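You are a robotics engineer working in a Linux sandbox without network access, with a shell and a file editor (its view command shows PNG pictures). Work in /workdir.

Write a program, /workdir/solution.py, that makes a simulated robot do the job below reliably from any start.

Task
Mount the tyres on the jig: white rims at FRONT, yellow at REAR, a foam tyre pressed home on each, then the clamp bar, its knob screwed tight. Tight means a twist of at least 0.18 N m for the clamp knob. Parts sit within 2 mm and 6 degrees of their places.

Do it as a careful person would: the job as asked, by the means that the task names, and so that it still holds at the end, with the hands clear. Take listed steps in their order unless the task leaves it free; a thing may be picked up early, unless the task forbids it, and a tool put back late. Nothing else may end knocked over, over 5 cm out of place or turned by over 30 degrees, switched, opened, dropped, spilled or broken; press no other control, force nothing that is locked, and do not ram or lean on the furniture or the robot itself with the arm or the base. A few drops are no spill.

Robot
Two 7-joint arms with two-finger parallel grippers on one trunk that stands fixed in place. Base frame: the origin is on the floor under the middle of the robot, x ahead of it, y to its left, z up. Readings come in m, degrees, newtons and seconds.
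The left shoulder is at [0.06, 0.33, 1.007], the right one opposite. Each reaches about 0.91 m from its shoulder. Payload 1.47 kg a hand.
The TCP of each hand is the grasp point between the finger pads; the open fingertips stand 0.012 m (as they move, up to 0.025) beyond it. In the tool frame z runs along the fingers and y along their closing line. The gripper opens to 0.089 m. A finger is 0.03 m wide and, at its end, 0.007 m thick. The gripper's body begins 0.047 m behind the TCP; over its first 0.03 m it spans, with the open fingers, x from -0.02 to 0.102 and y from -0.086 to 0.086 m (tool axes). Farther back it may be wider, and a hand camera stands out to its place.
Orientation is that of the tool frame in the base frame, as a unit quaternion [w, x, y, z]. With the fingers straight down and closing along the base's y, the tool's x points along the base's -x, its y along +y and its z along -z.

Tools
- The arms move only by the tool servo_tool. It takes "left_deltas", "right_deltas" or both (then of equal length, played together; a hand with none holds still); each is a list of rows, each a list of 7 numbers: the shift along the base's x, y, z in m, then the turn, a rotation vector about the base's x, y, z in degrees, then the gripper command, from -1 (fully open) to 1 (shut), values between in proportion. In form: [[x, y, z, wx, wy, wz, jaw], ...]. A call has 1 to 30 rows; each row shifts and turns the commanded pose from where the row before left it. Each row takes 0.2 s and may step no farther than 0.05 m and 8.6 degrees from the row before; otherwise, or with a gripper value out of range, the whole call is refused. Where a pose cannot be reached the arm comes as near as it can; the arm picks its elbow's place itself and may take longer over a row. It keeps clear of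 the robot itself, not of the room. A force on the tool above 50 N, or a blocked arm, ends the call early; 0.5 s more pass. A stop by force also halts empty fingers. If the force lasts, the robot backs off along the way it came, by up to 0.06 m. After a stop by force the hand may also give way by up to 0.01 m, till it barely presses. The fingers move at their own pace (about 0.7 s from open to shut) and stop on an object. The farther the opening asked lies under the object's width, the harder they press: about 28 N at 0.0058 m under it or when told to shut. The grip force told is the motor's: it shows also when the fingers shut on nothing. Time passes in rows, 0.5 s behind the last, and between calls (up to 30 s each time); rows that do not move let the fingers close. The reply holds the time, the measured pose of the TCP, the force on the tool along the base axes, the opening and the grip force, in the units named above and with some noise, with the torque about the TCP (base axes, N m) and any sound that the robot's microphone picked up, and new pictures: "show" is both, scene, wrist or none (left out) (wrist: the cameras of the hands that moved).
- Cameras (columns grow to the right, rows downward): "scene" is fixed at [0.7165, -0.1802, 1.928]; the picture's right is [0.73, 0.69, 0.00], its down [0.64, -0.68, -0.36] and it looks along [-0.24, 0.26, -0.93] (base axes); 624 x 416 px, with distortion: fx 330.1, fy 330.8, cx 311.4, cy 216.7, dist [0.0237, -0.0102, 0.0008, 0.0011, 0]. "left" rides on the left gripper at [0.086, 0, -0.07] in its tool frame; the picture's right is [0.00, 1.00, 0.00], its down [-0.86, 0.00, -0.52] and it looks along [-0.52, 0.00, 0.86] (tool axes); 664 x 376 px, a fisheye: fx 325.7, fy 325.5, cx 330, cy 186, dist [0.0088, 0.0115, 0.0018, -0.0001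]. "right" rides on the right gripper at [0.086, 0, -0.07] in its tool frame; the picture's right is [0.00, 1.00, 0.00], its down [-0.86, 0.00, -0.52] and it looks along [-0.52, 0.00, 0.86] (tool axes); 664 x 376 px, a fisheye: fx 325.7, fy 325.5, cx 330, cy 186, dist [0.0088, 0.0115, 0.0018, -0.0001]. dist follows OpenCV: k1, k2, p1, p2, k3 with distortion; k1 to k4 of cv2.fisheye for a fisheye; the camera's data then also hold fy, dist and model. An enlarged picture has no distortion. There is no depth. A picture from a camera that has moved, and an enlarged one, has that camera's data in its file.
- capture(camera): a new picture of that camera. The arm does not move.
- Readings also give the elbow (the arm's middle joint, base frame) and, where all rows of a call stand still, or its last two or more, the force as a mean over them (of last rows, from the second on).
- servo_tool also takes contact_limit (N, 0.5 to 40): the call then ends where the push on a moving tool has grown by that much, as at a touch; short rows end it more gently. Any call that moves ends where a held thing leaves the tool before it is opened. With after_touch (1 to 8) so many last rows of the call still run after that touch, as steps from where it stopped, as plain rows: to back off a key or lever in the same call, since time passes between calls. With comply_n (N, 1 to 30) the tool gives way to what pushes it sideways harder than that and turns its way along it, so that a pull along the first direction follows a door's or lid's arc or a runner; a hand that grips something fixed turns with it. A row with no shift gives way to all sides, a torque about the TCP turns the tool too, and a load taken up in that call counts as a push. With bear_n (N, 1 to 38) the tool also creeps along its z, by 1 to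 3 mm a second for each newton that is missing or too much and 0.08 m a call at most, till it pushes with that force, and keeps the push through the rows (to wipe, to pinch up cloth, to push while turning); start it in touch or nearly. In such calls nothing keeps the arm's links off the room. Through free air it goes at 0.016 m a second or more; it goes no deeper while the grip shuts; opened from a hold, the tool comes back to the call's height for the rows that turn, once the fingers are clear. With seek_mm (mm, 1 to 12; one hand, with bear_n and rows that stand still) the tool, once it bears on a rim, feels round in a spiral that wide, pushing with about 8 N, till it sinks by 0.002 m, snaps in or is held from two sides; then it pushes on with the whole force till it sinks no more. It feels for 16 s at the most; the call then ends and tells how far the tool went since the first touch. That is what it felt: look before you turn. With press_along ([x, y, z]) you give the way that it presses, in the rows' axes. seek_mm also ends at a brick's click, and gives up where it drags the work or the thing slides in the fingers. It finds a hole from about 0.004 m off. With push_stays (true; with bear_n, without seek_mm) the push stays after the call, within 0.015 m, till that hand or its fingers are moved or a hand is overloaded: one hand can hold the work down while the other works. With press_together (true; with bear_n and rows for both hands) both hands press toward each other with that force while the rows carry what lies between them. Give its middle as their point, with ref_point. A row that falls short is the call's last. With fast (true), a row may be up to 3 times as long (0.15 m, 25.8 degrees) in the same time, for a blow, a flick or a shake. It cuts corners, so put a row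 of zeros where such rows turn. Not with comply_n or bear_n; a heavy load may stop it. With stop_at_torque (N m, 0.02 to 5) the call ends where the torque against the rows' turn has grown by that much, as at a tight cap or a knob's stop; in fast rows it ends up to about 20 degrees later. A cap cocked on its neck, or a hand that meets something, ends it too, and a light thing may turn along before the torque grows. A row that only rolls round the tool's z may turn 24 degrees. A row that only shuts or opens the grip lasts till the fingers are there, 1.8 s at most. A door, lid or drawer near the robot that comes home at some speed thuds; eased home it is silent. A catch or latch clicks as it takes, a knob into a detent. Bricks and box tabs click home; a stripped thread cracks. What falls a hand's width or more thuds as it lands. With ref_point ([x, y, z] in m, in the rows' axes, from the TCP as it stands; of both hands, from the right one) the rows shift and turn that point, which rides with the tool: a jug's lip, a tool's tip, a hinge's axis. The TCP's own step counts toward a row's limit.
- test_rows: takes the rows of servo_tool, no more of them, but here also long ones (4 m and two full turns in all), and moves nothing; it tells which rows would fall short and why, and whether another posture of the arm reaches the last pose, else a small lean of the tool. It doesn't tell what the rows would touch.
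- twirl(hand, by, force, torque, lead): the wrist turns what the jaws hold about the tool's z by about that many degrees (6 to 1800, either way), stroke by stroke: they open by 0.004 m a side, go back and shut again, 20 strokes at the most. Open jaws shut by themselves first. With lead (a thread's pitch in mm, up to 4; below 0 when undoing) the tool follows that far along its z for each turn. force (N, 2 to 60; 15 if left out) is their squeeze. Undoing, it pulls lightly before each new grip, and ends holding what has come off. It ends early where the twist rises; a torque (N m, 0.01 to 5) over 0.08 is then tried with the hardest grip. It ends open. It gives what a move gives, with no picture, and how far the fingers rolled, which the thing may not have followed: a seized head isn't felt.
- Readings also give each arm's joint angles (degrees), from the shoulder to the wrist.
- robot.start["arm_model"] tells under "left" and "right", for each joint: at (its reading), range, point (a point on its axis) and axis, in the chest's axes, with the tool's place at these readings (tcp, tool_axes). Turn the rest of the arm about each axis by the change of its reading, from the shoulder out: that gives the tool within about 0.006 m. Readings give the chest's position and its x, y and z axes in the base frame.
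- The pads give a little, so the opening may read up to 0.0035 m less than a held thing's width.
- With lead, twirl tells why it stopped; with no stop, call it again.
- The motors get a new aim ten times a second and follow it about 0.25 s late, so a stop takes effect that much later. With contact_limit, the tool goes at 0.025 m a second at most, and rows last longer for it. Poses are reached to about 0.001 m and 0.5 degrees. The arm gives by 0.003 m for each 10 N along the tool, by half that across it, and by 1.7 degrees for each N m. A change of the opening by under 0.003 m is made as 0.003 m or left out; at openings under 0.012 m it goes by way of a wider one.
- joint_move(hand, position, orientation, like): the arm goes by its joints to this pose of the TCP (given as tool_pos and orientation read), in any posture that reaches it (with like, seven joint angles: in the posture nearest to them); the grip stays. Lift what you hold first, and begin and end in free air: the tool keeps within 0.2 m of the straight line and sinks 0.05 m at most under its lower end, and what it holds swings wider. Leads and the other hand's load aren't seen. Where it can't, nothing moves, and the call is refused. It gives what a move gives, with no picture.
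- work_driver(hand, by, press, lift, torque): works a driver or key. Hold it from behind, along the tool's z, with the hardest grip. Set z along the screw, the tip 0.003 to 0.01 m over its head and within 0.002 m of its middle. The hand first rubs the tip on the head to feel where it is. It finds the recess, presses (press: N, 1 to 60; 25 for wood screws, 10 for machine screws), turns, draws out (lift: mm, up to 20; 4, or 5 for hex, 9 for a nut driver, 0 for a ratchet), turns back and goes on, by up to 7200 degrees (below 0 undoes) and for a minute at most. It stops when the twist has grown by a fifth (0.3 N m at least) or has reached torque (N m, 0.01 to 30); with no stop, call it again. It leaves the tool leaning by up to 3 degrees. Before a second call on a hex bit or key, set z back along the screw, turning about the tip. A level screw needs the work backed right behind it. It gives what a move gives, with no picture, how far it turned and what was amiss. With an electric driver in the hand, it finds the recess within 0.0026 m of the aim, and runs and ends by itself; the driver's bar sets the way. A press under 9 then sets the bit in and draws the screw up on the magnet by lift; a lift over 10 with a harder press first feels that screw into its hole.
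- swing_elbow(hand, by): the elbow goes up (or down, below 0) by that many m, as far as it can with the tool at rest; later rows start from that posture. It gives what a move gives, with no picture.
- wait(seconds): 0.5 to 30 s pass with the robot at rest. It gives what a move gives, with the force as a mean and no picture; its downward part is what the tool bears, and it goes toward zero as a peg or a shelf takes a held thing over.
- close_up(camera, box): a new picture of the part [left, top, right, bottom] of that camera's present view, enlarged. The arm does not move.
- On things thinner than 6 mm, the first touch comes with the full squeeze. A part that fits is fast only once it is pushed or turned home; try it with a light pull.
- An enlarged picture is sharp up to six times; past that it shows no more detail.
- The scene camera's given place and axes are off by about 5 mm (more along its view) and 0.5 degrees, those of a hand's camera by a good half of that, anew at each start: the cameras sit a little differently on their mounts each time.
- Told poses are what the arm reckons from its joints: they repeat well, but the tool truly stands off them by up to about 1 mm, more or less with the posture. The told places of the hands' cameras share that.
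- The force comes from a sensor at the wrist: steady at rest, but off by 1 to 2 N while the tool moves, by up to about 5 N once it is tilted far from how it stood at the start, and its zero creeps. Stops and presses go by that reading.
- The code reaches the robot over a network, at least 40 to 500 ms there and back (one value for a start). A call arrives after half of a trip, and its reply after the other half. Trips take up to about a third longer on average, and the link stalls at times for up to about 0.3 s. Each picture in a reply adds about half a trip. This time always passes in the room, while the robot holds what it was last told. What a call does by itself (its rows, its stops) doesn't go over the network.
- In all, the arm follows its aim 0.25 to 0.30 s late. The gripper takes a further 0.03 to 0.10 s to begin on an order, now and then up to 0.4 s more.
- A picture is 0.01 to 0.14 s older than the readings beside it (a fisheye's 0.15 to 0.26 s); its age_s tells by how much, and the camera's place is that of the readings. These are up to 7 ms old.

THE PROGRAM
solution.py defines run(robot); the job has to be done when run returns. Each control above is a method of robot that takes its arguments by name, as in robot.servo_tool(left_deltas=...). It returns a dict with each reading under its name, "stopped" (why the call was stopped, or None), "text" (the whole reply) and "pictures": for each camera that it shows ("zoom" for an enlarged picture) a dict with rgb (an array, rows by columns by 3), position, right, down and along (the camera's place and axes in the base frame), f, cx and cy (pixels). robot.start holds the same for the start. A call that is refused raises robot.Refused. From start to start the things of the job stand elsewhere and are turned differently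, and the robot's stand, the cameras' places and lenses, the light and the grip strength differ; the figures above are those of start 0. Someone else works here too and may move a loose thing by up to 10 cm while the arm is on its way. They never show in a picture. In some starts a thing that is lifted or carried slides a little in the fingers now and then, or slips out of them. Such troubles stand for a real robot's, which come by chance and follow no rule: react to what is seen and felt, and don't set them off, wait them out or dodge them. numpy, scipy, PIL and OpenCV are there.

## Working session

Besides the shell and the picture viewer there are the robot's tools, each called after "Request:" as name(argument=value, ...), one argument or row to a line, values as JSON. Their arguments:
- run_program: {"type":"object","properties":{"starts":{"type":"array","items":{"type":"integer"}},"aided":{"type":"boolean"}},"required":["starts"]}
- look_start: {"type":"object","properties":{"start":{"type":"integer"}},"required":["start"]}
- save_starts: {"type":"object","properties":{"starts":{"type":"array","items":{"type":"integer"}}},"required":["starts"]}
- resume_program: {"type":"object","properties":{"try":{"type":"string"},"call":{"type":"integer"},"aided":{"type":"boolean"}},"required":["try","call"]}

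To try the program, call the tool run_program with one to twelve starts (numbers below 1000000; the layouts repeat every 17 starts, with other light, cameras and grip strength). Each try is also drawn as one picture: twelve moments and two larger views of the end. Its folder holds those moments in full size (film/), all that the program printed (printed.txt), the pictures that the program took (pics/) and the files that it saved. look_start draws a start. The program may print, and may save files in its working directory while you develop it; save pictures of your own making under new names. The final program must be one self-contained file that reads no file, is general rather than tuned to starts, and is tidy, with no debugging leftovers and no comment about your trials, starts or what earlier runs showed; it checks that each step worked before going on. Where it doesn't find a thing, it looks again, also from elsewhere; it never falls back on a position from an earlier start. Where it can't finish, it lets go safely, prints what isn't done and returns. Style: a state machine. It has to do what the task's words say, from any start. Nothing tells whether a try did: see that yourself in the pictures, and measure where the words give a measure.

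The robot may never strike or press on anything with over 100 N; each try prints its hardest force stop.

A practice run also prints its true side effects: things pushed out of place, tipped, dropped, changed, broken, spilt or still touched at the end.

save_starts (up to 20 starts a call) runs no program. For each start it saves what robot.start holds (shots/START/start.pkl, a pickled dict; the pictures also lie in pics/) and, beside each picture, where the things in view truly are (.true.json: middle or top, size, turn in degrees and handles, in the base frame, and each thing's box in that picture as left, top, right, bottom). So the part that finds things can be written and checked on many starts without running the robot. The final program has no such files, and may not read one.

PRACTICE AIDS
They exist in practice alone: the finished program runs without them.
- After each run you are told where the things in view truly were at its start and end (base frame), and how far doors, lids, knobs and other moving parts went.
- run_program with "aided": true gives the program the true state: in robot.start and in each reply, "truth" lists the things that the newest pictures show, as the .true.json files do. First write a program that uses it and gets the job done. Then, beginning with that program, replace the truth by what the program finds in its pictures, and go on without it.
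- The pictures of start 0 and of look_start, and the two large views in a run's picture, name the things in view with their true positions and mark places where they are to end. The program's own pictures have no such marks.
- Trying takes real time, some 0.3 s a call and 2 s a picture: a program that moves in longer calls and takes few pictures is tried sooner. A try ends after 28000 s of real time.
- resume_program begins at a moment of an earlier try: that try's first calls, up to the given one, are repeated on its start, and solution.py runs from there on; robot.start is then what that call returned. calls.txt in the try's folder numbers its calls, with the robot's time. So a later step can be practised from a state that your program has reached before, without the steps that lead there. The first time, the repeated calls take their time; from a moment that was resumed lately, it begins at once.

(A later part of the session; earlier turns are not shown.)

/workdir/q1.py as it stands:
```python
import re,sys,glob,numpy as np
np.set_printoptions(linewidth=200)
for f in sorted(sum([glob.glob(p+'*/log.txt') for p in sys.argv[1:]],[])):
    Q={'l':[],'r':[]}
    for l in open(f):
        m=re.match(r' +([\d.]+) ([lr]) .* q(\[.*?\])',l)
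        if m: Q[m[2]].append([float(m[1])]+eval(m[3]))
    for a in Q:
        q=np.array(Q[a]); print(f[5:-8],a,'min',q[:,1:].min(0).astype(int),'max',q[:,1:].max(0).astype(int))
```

Request:
run_program(
  starts=[100,101,102,103,104,105,106,107,108,109,110,111],
)

```text
start 100: the program ran to its end; ended at 720 s after 322 calls; force stops 0; side effects: none; picture: runs/028_start100/film.png
truly, at the start (base frame, m): white rim middle [0.714, 0.233, 0.833], turned -100.0 degrees; white rim middle [0.572, 0.357, 0.833], turned -59.0 degrees; yellow rim middle [0.674, 0.342, 0.833], turned -79.0 degrees; yellow rim middle [0.585, 0.228, 0.833], turned -33.0 degrees; clamp bar middle [0.518, -0.019, 0.825], turned -91.0 degrees; foam tyre middle [0.581, -0.183, 0.832], turned -86.0 degrees; foam tyre middle [0.592, -0.308, 0.832], turned -76.0 degrees; foam tyre middle [0.68, -0.174, 0.832], turned -109.0 degrees; foam tyre middle [0.704, -0.285, 0.832], turned -80.0 degrees; clamp knob middle [0.605, -0.071, 0.83], turned -108.0 degrees; red plug middle [0.615, -0.793, 0.826], turned -90.0 degrees
truly, at the end (base frame, m): white rim middle [0.685, 0.076, 0.845], turned -150.0 degrees; white rim middle [0.685, 0.154, 0.845], turned -90.0 degrees; yellow rim middle [0.685, -0.094, 0.845], turned -90.0 degrees; yellow rim middle [0.685, -0.016, 0.845], turned -30.0 degrees; clamp bar middle [0.685, 0.031, 0.863], turned -90.0 degrees; foam tyre middle [0.685, 0.154, 0.846], turned -86.0 degrees; foam tyre middle [0.685, 0.076, 0.846], turned -76.0 degrees; foam tyre middle [0.685, -0.094, 0.846], turned -109.0 degrees; foam tyre middle [0.685, -0.016, 0.846], turned -80.0 degrees; clamp knob middle [0.685, 0.03, 0.878], turned -143.0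 degrees; receiver cover middle [0.555, 0.623, 0.752], turned -85.0 degrees
truly, parts that move: charger current dial turns from 0 (shut) to 90 (open) degrees: 0 at the start, 0 to 0 on the way, 0 at the end; front left steering knuckle turns from -18 (shut) to 18 (open) degrees: -0 at the start, -0 to -0 on the way, -0 at the end; front left suspension arm turns from 0 (shut) to 4 (open) degrees: -0 at the start, -0 to -0 on the way, -0 at the end; front left tie rod turns from -20 (shut) to 20 (open) degrees: 0 at the start, 0 to 0 on the way, 0 at the end; front right suspension arm turns from 0 (shut) to 4 (open) degrees: -0 at the start, -0 to -0 on the way, -0 at the end; front right steering knuckle turns from -18 (shut) to 18 (open) degrees: -0 at the start, -0 to -0 on the way, -0 at the end; front belt pulley turns from 0 (shut) to 360 (open) degrees: 1.4 at the start, 1.4 to 1.4 on the way, 1.4 at the end
126 GRASP: the white rim is not between the fingers
720 All parts are mounted.

start 101: the program ran to its end; ended at 575 s after 290 calls; force stops 0; side effects: none; picture: runs/028_start101/film.png
truly, at the start (base frame, m): white rim middle [0.6, 0.195, 0.833], turned -67.0 degrees; white rim middle [0.452, 0.299, 0.833], turned -29.0 degrees; yellow rim middle [0.639, 0.299, 0.833], turned -38.0 degrees; yellow rim middle [0.492, 0.14, 0.833], turned -13.0 degrees; clamp bar middle [0.42, 0.05, 0.825], turned -91.0 degrees; foam tyre middle [0.499, -0.157, 0.832], turned -106.0 degrees; foam tyre middle [0.482, -0.375, 0.832], turned -91.0 degrees; foam tyre middle [0.545, -0.266, 0.832], turned -58.0 degrees; foam tyre middle [0.609, -0.399, 0.832], turned 20.0 degrees; clamp knob middle [0.468, 0.029, 0.83], turned -93.0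 degrees
truly, at the end (base frame, m): white rim middle [0.585, 0.026, 0.845], turned -91.0 degrees; white rim middle [0.585, 0.104, 0.845], turned -30.0 degrees; yellow rim middle [0.585, -0.144, 0.845], turned -30.0 degrees; yellow rim middle [0.585, -0.066, 0.845], turned -30.0 degrees; clamp bar middle [0.585, -0.02, 0.863], turned -90.0 degrees; foam tyre middle [0.585, -0.144, 0.846], turned -53.0 degrees; foam tyre middle [0.585, 0.104, 0.846], turned -91.0 degrees; foam tyre middle [0.585, -0.066, 0.846], turned -58.0 degrees; foam tyre middle [0.585, 0.026, 0.846], turned 21.0 degrees; clamp knob middle [0.585, -0.02, 0.878], turned -137.0 degrees; receiver cover middle [0.455, 0.573, 0.752], turned -85.0 degrees; hump battery middle [0.53, 0.573, 0.749], turned -84.0 degrees; radio receiver middle [0.465, 0.673, 0.748], turned -98.0 degrees
truly, parts that move: charger current dial turns from 0 (shut) to 90 (open) degrees: 0 at the start, 0 to 0 on the way, 0 at the end; front left steering knuckle turns from -18 (shut) to 18 (open) degrees: -0 at the start, -0 to -0 on the way, -0 at the end; front left suspension arm turns from 0 (shut) to 4 (open) degrees: -0 at the start, -0 to -0 on the way, -0 at the end; front left tie rod turns from -20 (shut) to 20 (open) degrees: 0 at the start, 0 to 0 on the way, 0 at the end; front right suspension arm turns from 0 (shut) to 4 (open) degrees: -0 at the start, -0 to -0 on the way, -0 at the end; front belt pulley turns from 0 (shut) to 360 (open) degrees: 1.4 at the start, 1.4 to 1.4 on the way, 1.4 at the end; front right steering knuckle turns from -18 (shut) to 18 (open) degrees: -0 at the start, -0 to -0 on the way, -0 at the end
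575 All parts are mounted.

start 102: the program ran to its end; ended at 602 s after 310 calls; force stops 0; side effects: none; picture: runs/028_start102/film.png
truly, at the start (base frame, m): white rim middle [0.728, 0.291, 0.833], turned -61.0 degrees; white rim middle [0.549, 0.392, 0.833], turned -36.0 degrees; yellow rim middle [0.699, 0.4, 0.833], turned -54.0 degrees; yellow rim middle [0.601, 0.232, 0.833], turned -20.0 degrees; clamp bar middle [0.53, 0.062, 0.825], turned -92.0 degrees; foam tyre middle [0.6, -0.137, 0.832], turned -97.0 degrees; foam tyre middle [0.545, -0.243, 0.832], turned -89.0 degrees; foam tyre middle [0.688, -0.162, 0.832], turned -82.0 degrees; foam tyre middle [0.683, -0.3, 0.832], turned -84.0 degrees; clamp knob middle [0.593, 0.076, 0.83], turned 35.0 degrees; red plug middle [0.615, -0.743, 0.826], turned -90.0 degrees
truly, at the end (base frame, m): white rim middle [0.685, 0.126, 0.845], turned -30.0 degrees; white rim middle [0.685, 0.204, 0.845], turned -30.0 degrees; yellow rim middle [0.685, -0.044, 0.845], turned -90.0 degrees; yellow rim middle [0.685, 0.034, 0.845], turned 30.0 degrees; clamp bar middle [0.685, 0.081, 0.863], turned -90.0 degrees; foam tyre middle [0.685, 0.204, 0.846], turned -98.0 degrees; foam tyre middle [0.685, 0.126, 0.846], turned -89.0 degrees; foam tyre middle [0.685, -0.044, 0.846], turned -82.0 degrees; foam tyre middle [0.685, 0.034, 0.846], turned -84.0 degrees; clamp knob middle [0.685, 0.08, 0.878], turned -4.0 degrees
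truly, parts that move: charger start key slides from 0 (shut) to 2 (open) mm: -0 at the start, -0 to -0 on the way, -0 at the end; charger current dial turns from 0 (shut) to 90 (open) degrees: 0 at the start, 0 to 0 on the way, 0 at the end; front left steering knuckle turns from -18 (shut) to 18 (open) degrees: -0 at the start, -0 to -0 on the way, -0 at the end; front left suspension arm turns from 0 (shut) to 4 (open) degrees: -0 at the start, -0 to -0 on the way, -0 at the end; front right suspension arm turns from 0 (shut) to 4 (open) degrees: -0 at the start, -0 to -0 on the way, -0 at the end; front left tie rod turns from -20 (shut) to 20 (open) degrees: 0 at the start, 0 to 0 on the way, 0 at the end; front belt pulley turns from 0 (shut) to 360 (open) degrees: 1.4 at the start, 1.4 to 1.4 on the way, 1.4 at the end
142 GRASP: the yellow rim is not between the fingers
602 All parts are mounted.

start 103: the program ran to its end; ended at 623 s after 301 calls; force stops 0; side effects: none; picture: runs/028_start103/film.png
truly, at the start (base frame, m): white rim middle [0.645, 0.334, 0.833], turned -88.0 degrees; white rim middle [0.534, 0.446, 0.833], turned -55.0 degrees; yellow rim middle [0.638, 0.464, 0.833], turned -84.0 degrees; yellow rim middle [0.549, 0.355, 0.833], turned -44.0 degrees; clamp bar middle [0.462, 0.13, 0.825], turned -90.0 degrees; foam tyre middle [0.558, -0.098, 0.832], turned -174.0 degrees; foam tyre middle [0.547, -0.23, 0.832], turned -76.0 degrees; foam tyre middle [0.671, -0.082, 0.832], turned -138.0 degrees; foam tyre middle [0.646, -0.213, 0.832], turned -102.0 degrees; clamp knob middle [0.687, 0.165, 0.83], turned -71.0 degrees
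truly, at the end (base frame, m): white rim middle [0.635, 0.254, 0.845], turned -90.0 degrees; white rim middle [0.635, 0.176, 0.845], turned -91.0 degrees; yellow rim middle [0.635, 0.006, 0.845], turned -90.0 degrees; yellow rim middle [0.635, 0.084, 0.845], turned -30.0 degrees; clamp bar middle [0.636, 0.129, 0.863], turned -90.0 degrees; foam tyre middle [0.635, 0.254, 0.846], turned -174.0 degrees; foam tyre middle [0.635, 0.084, 0.846], turned -76.0 degrees; foam tyre middle [0.635, 0.176, 0.846], turned -145.0 degrees; foam tyre middle [0.635, 0.006, 0.846], turned -103.0 degrees; clamp knob middle [0.635, 0.13, 0.878], turned 145.0 degrees; red plug middle [0.565, -0.693, 0.826], turned -90.0 degrees
truly, parts that move: charger start key slides from 0 (shut) to 2 (open) mm: -0 at the start, -0 to -0 on the way, -0 at the end; charger current dial turns from 0 (shut) to 90 (open) degrees: 0 at the start, 0 to 0 on the way, 0 at the end; front left steering knuckle turns from -18 (shut) to 18 (open) degrees: -0 at the start, -0 to -0 on the way, -0 at the end; front left suspension arm turns from 0 (shut) to 4 (open) degrees: -0 at the start, -0 to -0 on the way, -0 at the end; front right suspension arm turns from 0 (shut) to 4 (open) degrees: -0 at the start, -0 to -0 on the way, -0 at the end; front right steering knuckle turns from -18 (shut) to 18 (open) degrees: -0 at the start, -0 to -0 on the way, -0 at the end
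113 GRASP: the white rim is not between the fingers
623 All parts are mounted.

start 104: the program ran to its end; ended at 559 s after 294 calls; force stops 0; side effects: none; picture: runs/028_start104/film.png
truly, at the start (base frame, m): white rim middle [0.655, 0.282, 0.833], turned -73.0 degrees; white rim middle [0.532, 0.388, 0.833], turned -54.0 degrees; yellow rim middle [0.645, 0.368, 0.833], turned -77.0 degrees; yellow rim middle [0.561, 0.276, 0.833], turned -34.0 degrees; clamp bar middle [0.475, 0.083, 0.825], turned -91.0 degrees; foam tyre middle [0.525, -0.15, 0.832], turned 176.0 degrees; foam tyre middle [0.539, -0.241, 0.832], turned -97.0 degrees; foam tyre middle [0.627, -0.135, 0.832], turned -77.0 degrees; foam tyre middle [0.664, -0.276, 0.832], turned 157.0 degrees; clamp knob middle [0.557, 0.148, 0.83], turned -109.0 degrees
truly, at the end (base frame, m): white rim middle [0.635, 0.126, 0.845], turned -90.0 degrees; white rim middle [0.635, 0.204, 0.845], turned -30.0 degrees; yellow rim middle [0.635, -0.044, 0.845], turned -90.0 degrees; yellow rim middle [0.635, 0.034, 0.845], turned -30.0 degrees; clamp bar middle [0.635, 0.08, 0.863], turned -90.0 degrees; foam tyre middle [0.635, 0.204, 0.846], turned 176.0 degrees; foam tyre middle [0.635, 0.034, 0.846], turned -97.0 degrees; foam tyre middle [0.635, 0.126, 0.846], turned -84.0 degrees; foam tyre middle [0.635, -0.044, 0.846], turned 157.0 degrees; clamp knob middle [0.635, 0.08, 0.878], turned 150.0 degrees; receiver cover middle [0.505, 0.673, 0.752], turned -85.0 degrees
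truly, parts that move: charger current dial turns from 0 (shut) to 90 (open) degrees: 0 at the start, 0 to 0 on the way, 0 at the end; front left steering knuckle turns from -18 (shut) to 18 (open) degrees: -0 at the start, -0 to -0 on the way, -0 at the end; front left suspension arm turns from 0 (shut) to 4 (open) degrees: -0 at the start, -0 to -0 on the way, -0 at the end; front right suspension arm turns from 0 (shut) to 4 (open) degrees: -0 at the start, -0 to -0 on the way, -0 at the end; front right steering knuckle turns from -18 (shut) to 18 (open) degrees: -0 at the start, -0 to -0 on the way, -0 at the end; front left tie rod turns from -20 (shut) to 20 (open) degrees: 0 at the start, 0 to 0 on the way, 0 at the end
559 All parts are mounted.

start 105: the program ran to its end; ended at 667 s after 312 calls; force stops 0; side effects: none; picture: runs/028_start105/film.png
truly, at the start (base frame, m): white rim middle [0.481, 0.198, 0.833], turned -97.0 degrees; white rim middle [0.618, 0.301, 0.833], turned -18.0 degrees; yellow rim middle [0.611, 0.438, 0.833], turned -55.0 degrees; yellow rim middle [0.466, 0.302, 0.833], turned -61.0 degrees; clamp bar middle [0.416, 0.056, 0.825], turned -89.0 degrees; foam tyre middle [0.487, -0.133, 0.832], turned -113.0 degrees; foam tyre middle [0.481, -0.276, 0.832], turned -123.0 degrees; foam tyre middle [0.617, -0.161, 0.832], turned -67.0 degrees; foam tyre middle [0.602, -0.287, 0.832], turned -85.0 degrees; clamp knob middle [0.479, 0.105, 0.83], turned 110.0 degrees
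truly, at the end (base frame, m): white rim middle [0.585, 0.204, 0.845], turned -90.0 degrees; white rim middle [0.585, 0.126, 0.845], turned -30.0 degrees; yellow rim middle [0.585, -0.044, 0.845], turned -31.0 degrees; yellow rim middle [0.585, 0.034, 0.845], turned -30.0 degrees; clamp bar middle [0.585, 0.081, 0.863], turned -90.0 degrees; foam tyre middle [0.585, 0.204, 0.846], turned -113.0 degrees; foam tyre middle [0.585, 0.034, 0.846], turned -123.0 degrees; foam tyre middle [0.585, 0.126, 0.846], turned -67.0 degrees; foam tyre middle [0.585, -0.044, 0.846], turned -85.0 degrees; clamp knob middle [0.585, 0.08, 0.878], turned 63.0 degrees; receiver cover middle [0.455, 0.673, 0.752], turned -85.0 degrees; red plug middle [0.515, -0.743, 0.826], turned -90.0 degrees
truly, parts that move: charger current dial turns from 0 (shut) to 90 (open) degrees: 0 at the start, 0 to 0 on the way, 0 at the end; front left steering knuckle turns from -18 (shut) to 18 (open) degrees: -0 at the start, -0 to -0 on the way, -0 at the end; front left suspension arm turns from 0 (shut) to 4 (open) degrees: -0 at the start, -0 to -0 on the way, -0 at the end; front right steering knuckle turns from -18 (shut) to 18 (open) degrees: -0 at the start, -0 to -0 on the way, -0 at the end; front right suspension arm turns from 0 (shut) to 4 (open) degrees: -0 at the start, -0 to -0 on the way, -0 at the end
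667 All parts are mounted.

start 106: the program ran to its end; ended at 704 s after 311 calls; force stops 0; side effects: none; picture: runs/028_start106/film.png
truly, at the start (base frame, m): white rim middle [0.635, 0.333, 0.833], turned -66.0 degrees; white rim middle [0.542, 0.472, 0.833], turned -58.0 degrees; yellow rim middle [0.673, 0.442, 0.833], turned -103.0 degrees; yellow rim middle [0.503, 0.365, 0.833], turned -30.0 degrees; clamp bar middle [0.48, 0.124, 0.825], turned -94.0 degrees; foam tyre middle [0.48, -0.103, 0.832], turned -91.0 degrees; foam tyre middle [0.497, -0.237, 0.832], turned 31.0 degrees; foam tyre middle [0.6, -0.111, 0.832], turned -65.0 degrees; foam tyre middle [0.661, -0.208, 0.832], turned -103.0 degrees; clamp knob middle [0.55, 0.194, 0.83], turned -154.0 degrees
truly, at the end (base frame, m): white rim middle [0.635, 0.176, 0.845], turned -89.0 degrees; white rim middle [0.635, 0.254, 0.845], turned -30.0 degrees; yellow rim middle [0.635, 0.006, 0.845], turned -150.0 degrees; yellow rim middle [0.635, 0.084, 0.845], turned -30.0 degrees; clamp bar middle [0.634, 0.131, 0.863], turned -90.0 degrees; foam tyre middle [0.635, 0.254, 0.846], turned -91.0 degrees; foam tyre middle [0.635, 0.084, 0.846], turned 31.0 degrees; foam tyre middle [0.635, 0.176, 0.846], turned -65.0 degrees; foam tyre middle [0.635, 0.006, 0.846], turned -103.0 degrees; clamp knob middle [0.635, 0.13, 0.878], turned 170.0 degrees; red plug middle [0.565, -0.693, 0.826], turned -90.0 degrees
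truly, parts that move: charger start key slides from 0 (shut) to 2 (open) mm: -0 at the start, -0 to -0 on the way, -0 at the end; charger current dial turns from 0 (shut) to 90 (open) degrees: 0 at the start, 0 to 0 on the way, 0 at the end; front left steering knuckle turns from -18 (shut) to 18 (open) degrees: -0 at the start, -0 to -0 on the way, -0 at the end; front left suspension arm turns from 0 (shut) to 4 (open) degrees: -0 at the start, -0 to -0 on the way, -0 at the end; front right steering knuckle turns from -18 (shut) to 18 (open) degrees: -0 at the start, -0 to -0 on the way, -0 at the end; front right suspension arm turns from 0 (shut) to 4 (open) degrees: -0 at the start, -0 to -0 on the way, -0 at the end; front belt pulley turns from 0 (shut) to 360 (open) degrees: 1.4 at the start, 1.4 to 1.4 on the way, 1.4 at the end
704 All parts are mounted.

start 107: the program ran to its end; ended at 630 s after 320 calls; force stops 0; side effects: none; picture: runs/028_start107/film.png
truly, at the start (base frame, m): white rim middle [0.457, 0.034, 0.833], turned -102.0 degrees; white rim middle [0.411, 0.241, 0.833], turned -60.0 degrees; yellow rim middle [0.571, 0.237, 0.833], turned -97.0 degrees; yellow rim middle [0.415, 0.147, 0.833], turned -55.0 degrees; clamp bar middle [0.373, -0.078, 0.825], turned -90.0 degrees; foam tyre middle [0.413, -0.311, 0.832], turned -83.0 degrees; foam tyre middle [0.447, -0.441, 0.832], turned -89.0 degrees; foam tyre middle [0.498, -0.274, 0.832], turned -179.0 degrees; foam tyre middle [0.547, -0.439, 0.832], turned 156.0 degrees; clamp knob middle [0.446, -0.075, 0.83], turned -97.0 degrees; lid middle [0.72, 0.22, 0.983], turned -90.0 degrees
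truly, at the end (base frame, m): white rim middle [0.535, -0.024, 0.845], turned -150.0 degrees; white rim middle [0.535, 0.054, 0.845], turned -90.0 degrees; yellow rim middle [0.535, -0.194, 0.845], turned -91.0 degrees; yellow rim middle [0.535, -0.116, 0.845], turned -30.0 degrees; clamp bar middle [0.535, -0.071, 0.863], turned -90.0 degrees; foam tyre middle [0.535, 0.054, 0.846], turned -83.0 degrees; foam tyre middle [0.535, -0.024, 0.846], turned -89.0 degrees; foam tyre middle [0.535, -0.116, 0.846], turned -179.0 degrees; foam tyre middle [0.535, -0.194, 0.846], turned 157.0 degrees; clamp knob middle [0.535, -0.07, 0.878], turned -126.0 degrees; receiver cover middle [0.405, 0.523, 0.752], turned -85.0 degrees; hump battery middle [0.48, 0.523, 0.749], turned -84.0 degrees; radio receiver middle [0.415, 0.623, 0.748], turned -98.0 degrees; servo middle [0.565, 0.494, 0.762], turned -102.0 degrees; servo middle [0.565, 0.566, 0.762], turned -82.0 degrees
truly, parts that move: front left steering knuckle turns from -18 (shut) to 18 (open) degrees: -0 at the start, -0 to -0 on the way, -0 at the end; front left suspension arm turns from 0 (shut) to 4 (open) degrees: -0 at the start, -0 to -0 on the way, -0 at the end; front left tie rod turns from -20 (shut) to 20 (open) degrees: 0 at the start, 0 to 0 on the way, 0 at the end; front right suspension arm turns from 0 (shut) to 4 (open) degrees: -0 at the start, -0 to -0 on the way, -0 at the end
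397 GRASP: the clamp knob is not between the fingers
630 All parts are mounted.

start 108: the program ran to its end; ended at 616 s after 305 calls; force stops 0; side effects: none; picture: runs/028_start108/film.png
truly, at the start (base frame, m): white rim middle [0.63, 0.196, 0.833], turned -84.0 degrees; white rim middle [0.507, 0.297, 0.833], turned -79.0 degrees; yellow rim middle [0.634, 0.33, 0.833], turned -40.0 degrees; yellow rim middle [0.545, 0.101, 0.833], turned -26.0 degrees; clamp bar middle [0.478, -0.025, 0.825], turned -88.0 degrees; foam tyre middle [0.517, -0.261, 0.832], turned -92.0 degrees; foam tyre middle [0.537, -0.361, 0.832], turned -72.0 degrees; foam tyre middle [0.68, -0.23, 0.832], turned -77.0 degrees; foam tyre middle [0.685, -0.351, 0.832], turned -91.0 degrees; clamp knob middle [0.554, -0.018, 0.83], turned -93.0 degrees; red plug middle [0.565, -0.843, 0.826], turned -90.0 degrees
truly, at the end (base frame, m): white rim middle [0.635, 0.026, 0.845], turned -90.0 degrees; white rim middle [0.635, 0.104, 0.845], turned -90.0 degrees; yellow rim middle [0.635, -0.144, 0.845], turned -30.0 degrees; yellow rim middle [0.635, -0.066, 0.845], turned -30.0 degrees; clamp bar middle [0.635, -0.02, 0.863], turned -90.0 degrees; foam tyre middle [0.635, 0.104, 0.846], turned -92.0 degrees; foam tyre middle [0.635, 0.026, 0.846], turned -72.0 degrees; foam tyre middle [0.635, -0.066, 0.846], turned -77.0 degrees; foam tyre middle [0.635, -0.144, 0.846], turned -91.0 degrees; clamp knob middle [0.635, -0.02, 0.878], turned -135.0 degrees; receiver cover middle [0.505, 0.573, 0.752], turned -85.0 degrees; hump battery middle [0.58, 0.573, 0.749], turned -84.0 degrees
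truly, parts that move: charger start key slides from 0 (shut) to 2 (open) mm: -0 at the start, -0 to -0 on the way, -0 at the end; front left suspension arm turns from 0 (shut) to 4 (open) degrees: -0 at the start, -0 to -0 on the way, -0 at the end; front right suspension arm turns from 0 (shut) to 4 (open) degrees: -0 at the start, -0 to -0 on the way, -0 at the end; front right steering knuckle turns from -18 (shut) to 18 (open) degrees: -0 at the start, -0 to -0 on the way, -0 at the end; front belt pulley turns from 0 (shut) to 360 (open) degrees: 1.4 at the start, 1.4 to 1.4 on the way, 1.4 at the end; front left steering knuckle turns from -18 (shut) to 18 (open) degrees: -0 at the start, -0 to -0 on the way, -0 at the end; charger current dial turns from 0 (shut) to 90 (open) degrees: 0 at the start, 0 to 0 on the way, 0 at the end
181 GRASP: the yellow rim is not between the fingers
616 All parts are mounted.

start 109: the program ran to its end; ended at 585 s after 299 calls; force stops 0; side effects: none; picture: runs/028_start109/film.png
truly, at the start (base frame, m): white rim middle [0.633, 0.178, 0.833], turned -106.0 degrees; white rim middle [0.441, 0.297, 0.833], turned -60.0 degrees; yellow rim middle [0.614, 0.289, 0.833], turned -70.0 degrees; yellow rim middle [0.54, 0.201, 0.833], turned -23.0 degrees; clamp bar middle [0.427, 0.02, 0.825], turned -89.0 degrees; foam tyre middle [0.465, -0.258, 0.832], turned -90.0 degrees; foam tyre middle [0.493, -0.389, 0.832], turned -87.0 degrees; foam tyre middle [0.552, -0.238, 0.832], turned 104.0 degrees; foam tyre middle [0.575, -0.359, 0.832], turned -95.0 degrees; clamp knob middle [0.489, 0.073, 0.83], turned -116.0 degrees; lid middle [0.77, 0.27, 0.983], turned -90.0 degrees
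truly, at the end (base frame, m): white rim middle [0.585, 0.026, 0.845], turned -90.0 degrees; white rim middle [0.585, 0.104, 0.845], turned -90.0 degrees; yellow rim middle [0.585, -0.144, 0.845], turned -90.0 degrees; yellow rim middle [0.585, -0.066, 0.845], turned -30.0 degrees; clamp bar middle [0.585, -0.02, 0.863], turned -90.0 degrees; foam tyre middle [0.585, 0.104, 0.846], turned -90.0 degrees; foam tyre middle [0.585, 0.026, 0.846], turned -87.0 degrees; foam tyre middle [0.585, -0.066, 0.846], turned 104.0 degrees; foam tyre middle [0.585, -0.144, 0.846], turned -95.0 degrees; clamp knob middle [0.585, -0.02, 0.878], turned -146.0 degrees; receiver cover middle [0.455, 0.573, 0.752], turned -85.0 degrees; hump battery middle [0.53, 0.573, 0.749], turned -84.0 degrees; radio receiver middle [0.465, 0.673, 0.748], turned -98.0 degrees
truly, parts that move: charger start key slides from 0 (shut) to 2 (open) mm: -0 at the start, -0 to -0 on the way, -0 at the end; charger current dial turns from 0 (shut) to 90 (open) degrees: 0 at the start, 0 to 0 on the way, 0 at the end; front left suspension arm turns from 0 (shut) to 4 (open) degrees: -0 at the start, -0 to -0 on the way, -0 at the end; front right suspension arm turns from 0 (shut) to 4 (open) degrees: -0 at the start, -0 to -0 on the way, -0 at the end; front right steering knuckle turns from -18 (shut) to 18 (open) degrees: -0 at the start, -0 to -0 on the way, -0 at the end
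585 All parts are mounted.

start 110: the program ran to its end; ended at 595 s after 309 calls; force stops 0; side effects: none; picture: runs/028_start110/film.png
truly, at the start (base frame, m): white rim middle [0.604, 0.356, 0.833], turned -100.0 degrees; white rim middle [0.492, 0.456, 0.833], turned -74.0 degrees; yellow rim middle [0.606, 0.459, 0.833], turned -61.0 degrees; yellow rim middle [0.518, 0.333, 0.833], turned -40.0 degrees; clamp bar middle [0.419, 0.058, 0.825], turned -87.0 degrees; foam tyre middle [0.504, -0.117, 0.832], turned -82.0 degrees; foam tyre middle [0.5, -0.238, 0.832], turned -107.0 degrees; foam tyre middle [0.61, -0.077, 0.832], turned -53.0 degrees; foam tyre middle [0.625, -0.216, 0.832], turned -76.0 degrees; clamp knob middle [0.504, 0.024, 0.83], turned -62.0 degrees
truly, at the end (base frame, m): white rim middle [0.585, 0.176, 0.845], turned -90.0 degrees; white rim middle [0.585, 0.254, 0.845], turned -90.0 degrees; yellow rim middle [0.585, 0.006, 0.845], turned -87.0 degrees; yellow rim middle [0.585, 0.084, 0.845], turned -31.0 degrees; clamp bar middle [0.585, 0.131, 0.863], turned -90.0 degrees; foam tyre middle [0.585, 0.176, 0.846], turned -82.0 degrees; foam tyre middle [0.585, 0.084, 0.846], turned -111.0 degrees; foam tyre middle [0.585, 0.254, 0.846], turned -52.0 degrees; foam tyre middle [0.585, 0.006, 0.846], turned -77.0 degrees; clamp knob middle [0.585, 0.13, 0.878], turned -97.0 degrees; red plug middle [0.515, -0.693, 0.826], turned -90.0 degrees; receiver cover middle [0.455, 0.723, 0.752], turned -85.0 degrees
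truly, parts that move: charger current dial turns from 0 (shut) to 90 (open) degrees: 0 at the start, 0 to 0 on the way, 0 at the end; front right steering knuckle turns from -18 (shut) to 18 (open) degrees: -0 at the start, -0 to -0 on the way, -0 at the end; front right suspension arm turns from 0 (shut) to 4 (open) degrees: -0 at the start, -0 to -0 on the way, -0 at the end; front left steering knuckle turns from -18 (shut) to 18 (open) degrees: -0 at the start, -0 to -0 on the way, -0 at the end; front left suspension arm turns from 0 (shut) to 4 (open) degrees: -0 at the start, -0 to -0 on the way, -0 at the end; front left tie rod turns from -20 (shut) to 20 (open) degrees: 0 at the start, 0 to 0 on the way, 0 at the end; front belt pulley turns from 0 (shut) to 360 (open) degrees: 1.4 at the start, 1.4 to 1.4 on the way, 1.4 at the end
163 GRASP: the yellow rim is not between the fingers
595 All parts are mounted.

start 111: the program ran to its end; ended at 563 s after 290 calls; force stops 0; side effects: none; picture: runs/028_start111/film.png
truly, at the start (base frame, m): white rim middle [0.582, 0.209, 0.833], turned -81.0 degrees; white rim middle [0.481, 0.282, 0.833], turned -53.0 degrees; yellow rim middle [0.602, 0.328, 0.833], turned -68.0 degrees; yellow rim middle [0.49, 0.195, 0.833], turned -38.0 degrees; clamp bar middle [0.426, -0.034, 0.825], turned -87.0 degrees; foam tyre middle [0.504, -0.156, 0.832], turned -116.0 degrees; foam tyre middle [0.472, -0.301, 0.832], turned -121.0 degrees; foam tyre middle [0.627, -0.225, 0.832], turned -103.0 degrees; foam tyre middle [0.608, -0.325, 0.832], turned -61.0 degrees; clamp knob middle [0.509, 0.073, 0.83], turned -59.0 degrees; lid middle [0.77, 0.27, 0.983], turned -90.0 degrees
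truly, at the end (base frame, m): white rim middle [0.585, 0.026, 0.845], turned -90.0 degrees; white rim middle [0.585, 0.104, 0.845], turned -30.0 degrees; yellow rim middle [0.585, -0.144, 0.845], turned -90.0 degrees; yellow rim middle [0.585, -0.066, 0.845], turned -30.0 degrees; clamp bar middle [0.585, -0.02, 0.863], turned -90.0 degrees; foam tyre middle [0.585, -0.144, 0.846], turned -56.0 degrees; foam tyre middle [0.585, -0.066, 0.846], turned -121.0 degrees; foam tyre middle [0.585, 0.026, 0.846], turned -103.0 degrees; foam tyre middle [0.585, 0.104, 0.846], turned -61.0 degrees; clamp knob middle [0.585, -0.02, 0.878], turned -157.0 degrees; receiver cover middle [0.455, 0.573, 0.752], turned -85.0 degrees; hump battery middle [0.53, 0.573, 0.749], turned -84.0 degrees; radio receiver middle [0.465, 0.673, 0.748], turned -98.0 degrees
truly, parts that move: charger start key slides from 0 (shut) to 2 (open) mm: -0 at the start, -0 to -0 on the way, -0 at the end; charger current dial turns from 0 (shut) to 90 (open) degrees: 0 at the start, 0 to 0 on the way, 0 at the end; front left steering knuckle turns from -18 (shut) to 18 (open) degrees: -0 at the start, -0 to -0 on the way, -0 at the end; front left suspension arm turns from 0 (shut) to 4 (open) degrees: -0 at the start, -0 to -0 on the way, -0 at the end; front right suspension arm turns from 0 (shut) to 4 (open) degrees: -0 at the start, -0 to -0 on the way, -0 at the end; front right steering knuckle turns from -18 (shut) to 18 (open) degrees: -0 at the start, -0 to -0 on the way, -0 at the end
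563 All parts are mounted.
```

```bash
cd /workdir; for s in 100 102 103 107 108 110; do echo == $s; grep -n -B9 -A3 "not between" runs/028_start$s/log.txt | cut -c1-170; grep -A30 "not between" runs/028_start$s/log.txt | grep -E "STRAY|##" | head -6; done
```

```text
== 100
59-116 ## CHOOSE white rim on the FRONT inner peg
60-  PLAN left cost 1.8 part [711.6 232.1 821.4] lean 0 h -107>-98
61-116 ## APPROACH white rim on the FRONT inner peg
62-     118.6 l [712.4 232.4 920.7] h-107.2 l0.5 F[ 0.2  0.  -0.1] Tz0.00 op58.5 g0.1 q[-7, 44, 26, 64, -18, 76, -90]  
63-  SIGHT white rim 0.95 at [712.1 232.4 821.3] ang [-0.   0.5 19.9] d [ 0.5  0.3 -0. ] [ 0.3  0.2 -0.2]
64-119 ## GRASP white rim on the FRONT inner peg
65-     121.5 l [712.4 232.3 920.7] h-107.8 l0.5 F[ 0.1  0.3 -0.1] Tz0.01 op58.5 g0.1 q[-7, 44, 27, 64, -18, 76, -90]  
66-     125.6 l [713.1 232.6 848.5] h-107.2 l0.9 F[0.1 0.3 0.3] Tz0.01 op58.5 g0.0 q[-7, 48, 25, 70, -20, 67, -89]  
67-  SIGHT white rim 0.08 at [708.  230.7 823.2] ang [-0.9  1.  41.7] d [-4.1 -1.8  1.8] [-0.6  0.7 21.8]
68:GRASP: the white rim is not between the fingers
69-126 ## RECOVER white rim on the FRONT inner peg
70-     127.9 l [713.2 232.5 848.8] h-107.2 l0.9 F[0.2 0.1 0.2] Tz0.00 op58.5 g0.2 q[-7, 48, 25, 70, -20, 67, -89]  
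71-     129.4 l [714.1 231.8 921. ] h-107.2 l0.8 F[0.3 0.1 0.1] Tz0.00 op58.8 g0.1 q[-6, 45, 26, 62, -18, 77, -90]  
126 ## RECOVER white rim on the FRONT inner peg
129 ## CHOOSE white rim on the FRONT inner peg
129 ## APPROACH white rim on the FRONT inner peg
132 ## CHOOSE white rim on the FRONT inner peg
132 ## APPROACH white rim on the FRONT inner peg
138 ## GRASP white rim on the FRONT inner peg
== 102
94-128 ## CHOOSE yellow rim on the REAR inner peg
95-  PLAN left cost 3.3 part [696.8 399.3 821. ] lean 10 h 95>60
96-128 ## APPROACH yellow rim on the REAR inner peg
97-     135.7 l [697.3 396.8 923.2] h95.6 l9.2 F[-0.4  0.2  0. ] Tz-0.02 op58.9 g0.0 q[5, 37, -12, 74, -2, 70, 92]  
98-  SIGHT yellow rim 0.96 at [696.7 400.  820.4] ang [0.3 0.2 6.6] d [-0.1  0.7 -0.6] [1.  0.4 1.2]
99-136 ## GRASP yellow rim on the REAR inner peg
100-     138.0 l [696.9 397.9 922.2] h96.5 l10.3 F[-0.3  0.3 -0.1] Tz-0.01 op58.9 g0.1 q[6, 38, -12, 72, -3, 71, 93]  
101-     141.8 l [697.6 398.  850.9] h96.6 l10.3 F[-0.4  0.1  0.4] Tz-0.01 op58.9 g0.0 q[6, 42, -12, 78, -3, 62, 94]  
102-  SIGHT yellow rim 0.05 at [698.4 397.8 823.6] ang [ 0.5  0.6 19.2] d [ 1.7 -2.2  2.6] [ 0.3  0.3 12.6]
103:GRASP: the yellow rim is not between the fingers
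104-142 ## RECOVER yellow rim on the REAR inner peg
105-     143.3 l [697.5 398.  850.8] h96.6 l10.3 F[-0.4  0.1  0.3] Tz-0.01 op58.9 g0.0 q[6, 41, -12, 78, -3, 62, 94]  
106-     144.5 l [697.4 398.1 923.4] h96.7 l10.3 F[-0.1  0.1  0.6] Tz-0.01 op58.9 g0.1 q[6, 38, -13, 72, -3, 71, 93]  
142 ## RECOVER yellow rim on the REAR inner peg
144 ## CHOOSE yellow rim on the REAR inner peg
144 ## APPROACH yellow rim on the REAR inner peg
151 ## CHOOSE yellow rim on the REAR inner peg
151 ## APPROACH yellow rim on the REAR inner peg
162 ## GRASP yellow rim on the REAR inner peg
== 103
59-103 ## CHOOSE white rim on the FRONT inner peg
60-  PLAN left cost 1.8 part [534.  444.6 820.6] lean 0 h -77>-52
61-103 ## APPROACH white rim on the FRONT inner peg
62-     106.6 l [533.8 444.2 921.2] h-77.5 l0.3 F[-0.2  0.  -0.1] Tz0.00 op57.7 g0.3 q[-26, 6, 12, 118, -1, 56, -90]  
63-  SIGHT white rim 0.95 at [534.7 444.4 822.5] ang [-0.1 -0.   5.1] d [ 0.7 -0.3  1.8] [ 0.1  0.1 -0.2]
64-107 ## GRASP white rim on the FRONT inner peg
65-     109.5 l [535.6 444.2 921.3] h-76.9 l0.1 F[-0.1  0.1 -0.1] Tz0.02 op57.7 g0.0 q[-26, 6, 12, 117, -2, 57, -89]  
66-     113.4 l [534.  444.6 850.6] h-77.7 l0.4 F[-0.2  0.1  0. ] Tz-0.01 op57.7 g0.0 q[-25, 12, 12, 122, -3, 46, -89]  
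67-  SIGHT white rim 0.06 at [531.5 441.9 823.5] ang [ -0.5   0.5 -11.1] d [-3.2 -2.4  1.1] [ -0.5   0.4 -16.3]
68:GRASP: the white rim is not between the fingers
69-113 ## RECOVER white rim on the FRONT inner peg
70-     115.3 l [534.1 444.6 850.8] h-77.7 l0.4 F[-0.2  0.   0. ] Tz0.00 op57.7 g0.0 q[-25, 12, 12, 122, -3, 46, -89]  
71-     116.6 l [532.8 444.7 921.4] h-77.5 l0.4 F[ 0.1  0.  -0.2] Tz0.00 op57.7 g0.0 q[-26, 6, 12, 118, -1, 56, -90]  
113 ## RECOVER white rim on the FRONT inner peg
117 ## CHOOSE white rim on the FRONT inner peg
117 ## APPROACH white rim on the FRONT inner peg
119 ## CHOOSE white rim on the FRONT inner peg
119 ## APPROACH white rim on the FRONT inner peg
123 ## GRASP white rim on the FRONT inner peg
== 107
341-388 ## CHOOSE clamp knob on the stud
342-  PLAN right cost 1.0 part [446.7 -75.1 820.4] lean 0 h 90>90
343-388 ## APPROACH clamp knob on the stud
344-     390.6 r [446.5 -74.9 920.1] h90.1 l0.3 F[-0.3  0.5  0. ] Tz0.00 op37.6 g0.0 q[8, 2, 25, 123, -1, 56, -56]  
345-  SIGHT clamp knob 0.97 at [446.  -73.8 820.1] ang [ 0.1 -0.  -0. ] d [-0.7  1.3 -0.3] [-0. -0. -0.]
346-391 ## GRASP clamp knob on the stud
347-     392.7 r [446.3 -73.9 921.2] h89.5 l0.2 F[-0.4  0.6 -0.5] Tz-0.01 op37.6 g0.0 q[8, 2, 25, 123, -1, 56, -56]  
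348-     396.6 r [446.3 -73.3 848.9] h90.0 l0.3 F[-0.3  0.4 -0.1] Tz-0.01 op37.6 g0.0 q[9, 9, 25, 128, -6, 44, -52]  
349-  SIGHT clamp knob 0.14 at [447.6 -75.  818.5] ang [0.5 0.2 0. ] d [ 1.6 -1.2 -1.7] [0.4 0.2 0. ]
350:GRASP: the clamp knob is not between the fingers
351-397 ## RECOVER clamp knob on the stud
352-     398.3 r [446.4 -73.3 849.1] h90.2 l0.4 F[-0.4  0.5 -0.3] Tz-0.01 op37.6 g0.1 q[9, 9, 25, 128, -6, 44, -52]  
353-     399.6 r [446.1 -73.3 920.6] h90.2 l0.4 F[-0.3  1.  -0.3] Tz-0.01 op37.6 g0.1 q[8, 2, 25, 123, -1, 55, -55]  
397 ## RECOVER clamp knob on the stud
400 ## CHOOSE clamp knob on the stud
400 ## APPROACH clamp knob on the stud
410 ## CHOOSE clamp knob on the stud
410 ## APPROACH clamp knob on the stud
413 ## GRASP clamp knob on the stud
== 108
127-     167.3 r [635.3 -66.8 999.7] h82.5 l0.2 F[-0.2 -0.2  0.4] Tz0.00 op58.8 g0.2 q[3, 38, 35, 64, -21, 84, -48]  
128-     171.0 r [ 320.3 -469.4 1099.7] h30.1 l0.0 F[ 0.1 -0.1  0.2] Tz0.00 op58.8 g0.0 q[-37, -35, 6, 126, 3, 89, -62]  
129-     172.1 r [ 319.7 -469.9 1099.9] h30.1 l0.2 F[-0.3  0.   0.5] Tz0.00 op58.8 g0.1 q[-28, -35, 0, 126, 0, 89, -58]  
130-     175.4 l [629.4 336.8 925.1] h-54.9 l20.2 F[-0.1  0.1  0.2] Tz0.01 op57.5 g0.0 q[-13, 15, 7, 110, 21, 48, -74]  
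131-  SIGHT yellow rim 0.98 at [632.5 332.9 822.9] ang [-0.   0.2 20.2] d [0.3 0.2 0.3] [0.2 0.4 0.1]
132-175 ## GRASP yellow rim on the REAR outer peg
133-     177.5 l [629.3 337.  925.2] h-54.9 l20.2 F[0.  0.  0.1] Tz0.01 op57.5 g0.1 q[-13, 15, 7, 110, 21, 48, -74]  
134-     181.4 l [629.6 337.2 854.5] h-54.5 l19.8 F[ 0.   0.2 -0.1] Tz0.01 op57.5 g0.1 q[-13, 21, 8, 113, 23, 39, -78]  
135-  SIGHT yellow rim 0.06 at [631.7 338.6 819.3] ang [ -0.1   0.3 -12. ] d [-0.8  5.7 -3.5] [ -0.2   0.1 -32.2]
136:GRASP: the yellow rim is not between the fingers
137-181 ## RECOVER yellow rim on the REAR outer peg
138-     183.1 l [629.7 337.3 854.7] h-54.6 l19.9 F[0. 0. 0.] Tz0.01 op57.5 g0.1 q[-13, 21, 8, 113, 23, 39, -78]  
139-     184.4 l [629.7 337.3 926.1] h-54.6 l19.9 F[-0.2  0.  -0.1] Tz0.02 op57.5 g0.1 q[-13, 15, 7, 109, 21, 49, -74]  
181 ## RECOVER yellow rim on the REAR outer peg
184 ## CHOOSE yellow rim on the REAR outer peg
184 ## APPROACH yellow rim on the REAR outer peg
187 ## CHOOSE yellow rim on the REAR outer peg
187 ## APPROACH yellow rim on the REAR outer peg
199 ## GRASP yellow rim on the REAR outer peg
== 110
122-153 ## CHOOSE yellow rim on the REAR outer peg
123-  PLAN left cost 1.8 part [604.4 459.2 822.2] lean 0 h 51>82
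124-153 ## APPROACH yellow rim on the REAR outer peg
125-     157.2 l [604.5 458.4 921.3] h50.8 l0.5 F[0.1 0.1 0. ] Tz0.00 op57.6 g0.1 q[-14, 20, 1, 99, 0, 62, 38]  
126-  SIGHT yellow rim 0.98 at [605.7 459.2 822.2] ang [ 0.  -0.1 -0.5] d [ 1.3  0.  -0. ] [ 0.2 -0.6  1.4]
127-157 ## GRASP yellow rim on the REAR outer peg
128-     158.8 l [606.1 459.2 921. ] h51.8 l0.1 F[ 0.2  0.5 -0.2] Tz-0.01 op57.6 g0.1 q[-14, 20, 1, 99, 0, 61, 39]  
129-     162.7 l [606.3 459.2 850.3] h51.8 l0.0 F[ 0.2  0.4 -0.1] Tz0.00 op57.6 g0.1 q[-14, 25, 1, 104, 0, 51, 39]  
130-  SIGHT yellow rim 0.08 at [605.7 460.7 824.6] ang [ 0.3 -0.4 22.7] d [-0.   1.5  2.4] [ 0.1 -0.4 23.2]
131:GRASP: the yellow rim is not between the fingers
132-163 ## RECOVER yellow rim on the REAR outer peg
133-     164.3 l [606.4 459.2 850.5] h51.8 l0.0 F[0.4 0.3 0. ] Tz0.00 op57.6 g0.1 q[-14, 25, 1, 104, 0, 51, 39]  
134-     165.5 l [606.5 459.1 921.2] h51.8 l0.1 F[ 0.4  0.4 -0.1] Tz-0.01 op57.6 g0.0 q[-14, 20, 0, 99, 0, 61, 39]  
163 ## RECOVER yellow rim on the REAR outer peg
166 ## CHOOSE yellow rim on the REAR outer peg
166 ## APPROACH yellow rim on the REAR outer peg
168 ## CHOOSE yellow rim on the REAR outer peg
168 ## APPROACH yellow rim on the REAR outer peg
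172 ## GRASP yellow rim on the REAR outer peg
```

```bash
cd /workdir; python3 h1.py runs/028; python3 st1.py runs/028_; python3 q1.py runs/028 | awk '{print}' | cut -c1-130
```

```text
028_start100 bar tip0.2 l10.3 [-2.1  1.  -4.4 -0.5 -1.5  0. ]
028_start101 bar tip0.5 l0.9 [-0.7  0.3  0.6  0.8 -0.8 -0.1]
028_start102 bar tip0.7 l0.8 [-1.7  1.2 -1.  -1.  -1.  -0.1]
028_start103 bar tip1.2 l0.5 [-1.9 -0.1 -2.2 -0.8 -0.9 -0. ]
028_start104 bar tip0.6 l1.0 [-1.1  0.2 -1.9 -0.6 -1.3 -0.2]
028_start105 bar tip0.2 l0.7 [-0.1 -1.8 -3.6 -0.  -0.6 -0.2]
028_start106 bar tip-0.2 l0.6 [ 0.5  0.7 -3.5  0.3 -0.3 -0.1]
028_start107 bar tip1.2 l0.1 [-1.1 -1.1  0.8  0.6 -0.4 -0. ]
028_start108 bar tip0.6 l0.7 [-0.8 -2.   0.6  0.4 -0.2  0.1]
028_start109 bar tip1.4 l0.9 [-2.1  0.5  2.8  0.3 -0.8  0.1]
028_start110 bar tip0.3 l0.8 [ 0.1  0.7 -4.1  0.2 -0.4  0.1]
028_start111 bar tip0.2 l0.8 [-2.1 -1.2  2.4  0.4 -0.2 -0.1]
tart109 RETRY rim 2
tart109 RETRY rim 3
('APPROACH', 'bar') 12 [0.91 0.92 0.98]
('APPROACH', 'knob') 14 [0.04 0.88 0.94]
('APPROACH', 'rim') 58 [0.03 0.9  0.95]
('APPROACH', 'tyre') 48 [0.7  0.75 0.81]
('CARRY', 'bar') 12 [0.81 0.89 0.92]
('CARRY', 'knob') 12 [0.77 0.78 0.83]
('CARRY', 'rim') 48 [0.82 0.85 0.92]
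('CARRY', 'tyre') 48 [0.69 0.75 0.82]
('CHECK', 'bar') 12 [0.61 0.61 0.74]
('CHECK', 'knob') 12 [0.85 0.87 0.9 ]
('CHECK', 'rim') 48 [0.88 0.89 0.93]
('CHECK', 'tyre') 48 [0.67 0.73 0.81]
('GRASP', 'bar') 12 [0.91 0.92 0.98]
('GRASP', 'knob') 13 [0.14 0.79 0.86]
('GRASP', 'rim') 53 [0.05 0.83 0.93]
('GRASP', 'tyre') 48 [0.64 0.69 0.78]
('SEAT', 'bar') 12 [0.83 0.86 0.89]
('SEAT', 'knob') 12 [0.79 0.8  0.82]
('SEAT', 'rim') 50 [0.84 0.86 0.92]
('SEAT', 'tyre') 48 [0.69 0.77 0.82]
GAP rim [ 0.7   0.35 -0.18] [1.06 0.26 0.28] [-0.3 -0.2 -0.7] [5.8 0.9 0.4]
GAP tyre [1.21 0.64 0.18] [0.43 0.3  0.42] [ 0.   0.1 -0.8] [1.9 1.4 1. ]
GAP bar [ 0.08  0.35 -0.15] [0.6  0.27 0.25] [-1.1  0.  -0.6] [0.6 0.7 0.3]
GAP knob [5.71 0.34 0.18] [0.23 0.2  0.39] [ 5.3  0.1 -0.5] [6.  0.7 0.9]
HELD rim [-0.17 -0.05  0.02 -0.05 -0.11  0.13] [0.78 1.21 0.8  0.35 0.32 1.05]
HELD tyre [-0.11 -0.27  0.06  0.02 -0.05 -0.03] [0.67 1.2  0.61 0.38 0.33 0.22]
HELD bar [-0.95 -0.1  -1.17 -0.06 -0.63 -0.05] [0.87 1.1  2.36 0.74 0.41 0.12]
HELD knob [-1.24  0.05  1.43 -0.2   0.15 -0.23] [0.9  1.33 0.77 0.5  0.33 0.16]
('tart100', 32, [0.28, 0.32, 0.33, 0.27], np.float64(0.3))
('tart101', 22, [0.31, 0.43, 0.24, 0.26], np.float64(0.31))
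('tart102', 23, [0.4, 0.18, -0.02, 0.21], np.float64(0.19))
('tart103', 22, [0.27, 0.37, 0.35, 0.16], np.float64(0.29))
('tart104', 23, [0.16, 0.41, 0.13, 0.29], np.float64(0.25))
('tart105', 44, [0.16, 0.29, 0.22, 0.17], np.float64(0.21))
('tart106', 30, [0.0, 0.18, 0.26, 0.34], np.float64(0.2))
('tart107', 24, [0.28, 0.26, 0.3, 0.36], np.float64(0.3))
('tart108', 22, [0.3, 0.33, 0.36, 0.24], np.float64(0.31))
('tart109', 23, [0.28, 0.22, 0.26, 0.24], np.float64(0.25))
('tart110', 23, [0.28, -0.0, 0.34, 0.35], np.float64(0.24))
('tart111', 24, [0.2, 0.4, 0.29, 0.4], np.float64(0.32))
028_start100 l min [-134  -36  -16   46  -43    5  -90] max [ 49  57 140 127  20 105 108]
028_start100 r min [-47 -37 -15  42 -19  31 -88] max [ 50  61  40 127  26  91 113]
028_start101 l min [-27 -46  -7  50 -31  25 -81] max [ 47  50  31 142  29  89 124]
028_start101 r min [-66 -42 -14  52 -57  28 -92] max [ 45  56  91 136  34  89 158]
028_start102 l min [ -40  -45  -31   40  -24    4 -123] max [ 49  57  63 126  38  94 142]
028_start102 r min [-68 -40 -18  40 -34  31 -78] max [ 53  65  53 126  16  92 118]
028_start103 l min [ -43  -36  -21   46  -31   37 -126] max [ 42  59  49 130  38  89 146]
028_start103 r min [-28 -38 -19  47 -24  28 -81] max [ 56  53  35 126  11  92 126]
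028_start104 l min [ -40  -36  -18   48  -29   32 -120] max [ 45  58  56 129  34  89 143]
028_start104 r min [-28 -38 -17  49 -24  26 -78] max [ 53  51  32 126   6  90 121]
028_start105 l min [-137  -44  -20   50  -42   32 -108] max [ 37  67 141 140  39 103 145]
028_start105 r min [-28 -38 -16  61 -27  23 -84] max [ 53  43  36 136  13  90 125]
028_start106 l min [ -72  -43  -30   60  -36   37 -120] max [ 41  58  61 132  38  94 144]
028_start106 r min [-27 -38 -19  45 -23  26 -85] max [ 56  52  33 135  14  93 126]
028_start107 l min [-28 -57 -16  55 -33  21 -92] max [ 47  46  47 148  29  90 152]
028_start107 r min [-107  -65  -16   47  -35   32 -103] max [ 29  62 117 146  64  92 121]
028_start108 l min [-60 -38 -10  56 -24  27 -94] max [ 51  58  50 131  23  91 116]
028_start108 r min [-148  -37  -14   50  -52   29  -99] max [ 49  65 144 130  28  98 158]
028_start109 l min [ -28  -46  -29   51  -29   25 -103] max [ 49  49  38 144  25  93 146]
028_start109 r min [-122  -41  -14   53  -61   28  -60] max [ 45  66 140 139  34 112 146]
028_start110 l min [ -60  -46  -31   51  -36   37 -116] max [ 30  58  58 136  42  94 143]
028_start110 r min [-28 -38 -20  48 -27  23 -79] max [ 56  51  39 132   3  95 130]
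028_start111 l min [ -28  -47  -14   52  -41   25 -108] max [ 48  48  57 136  28  89 152]
028_start111 r min [-130  -43  -14   56  -53   28  -60] max [ 44  60 140 136  34 106 142]
```

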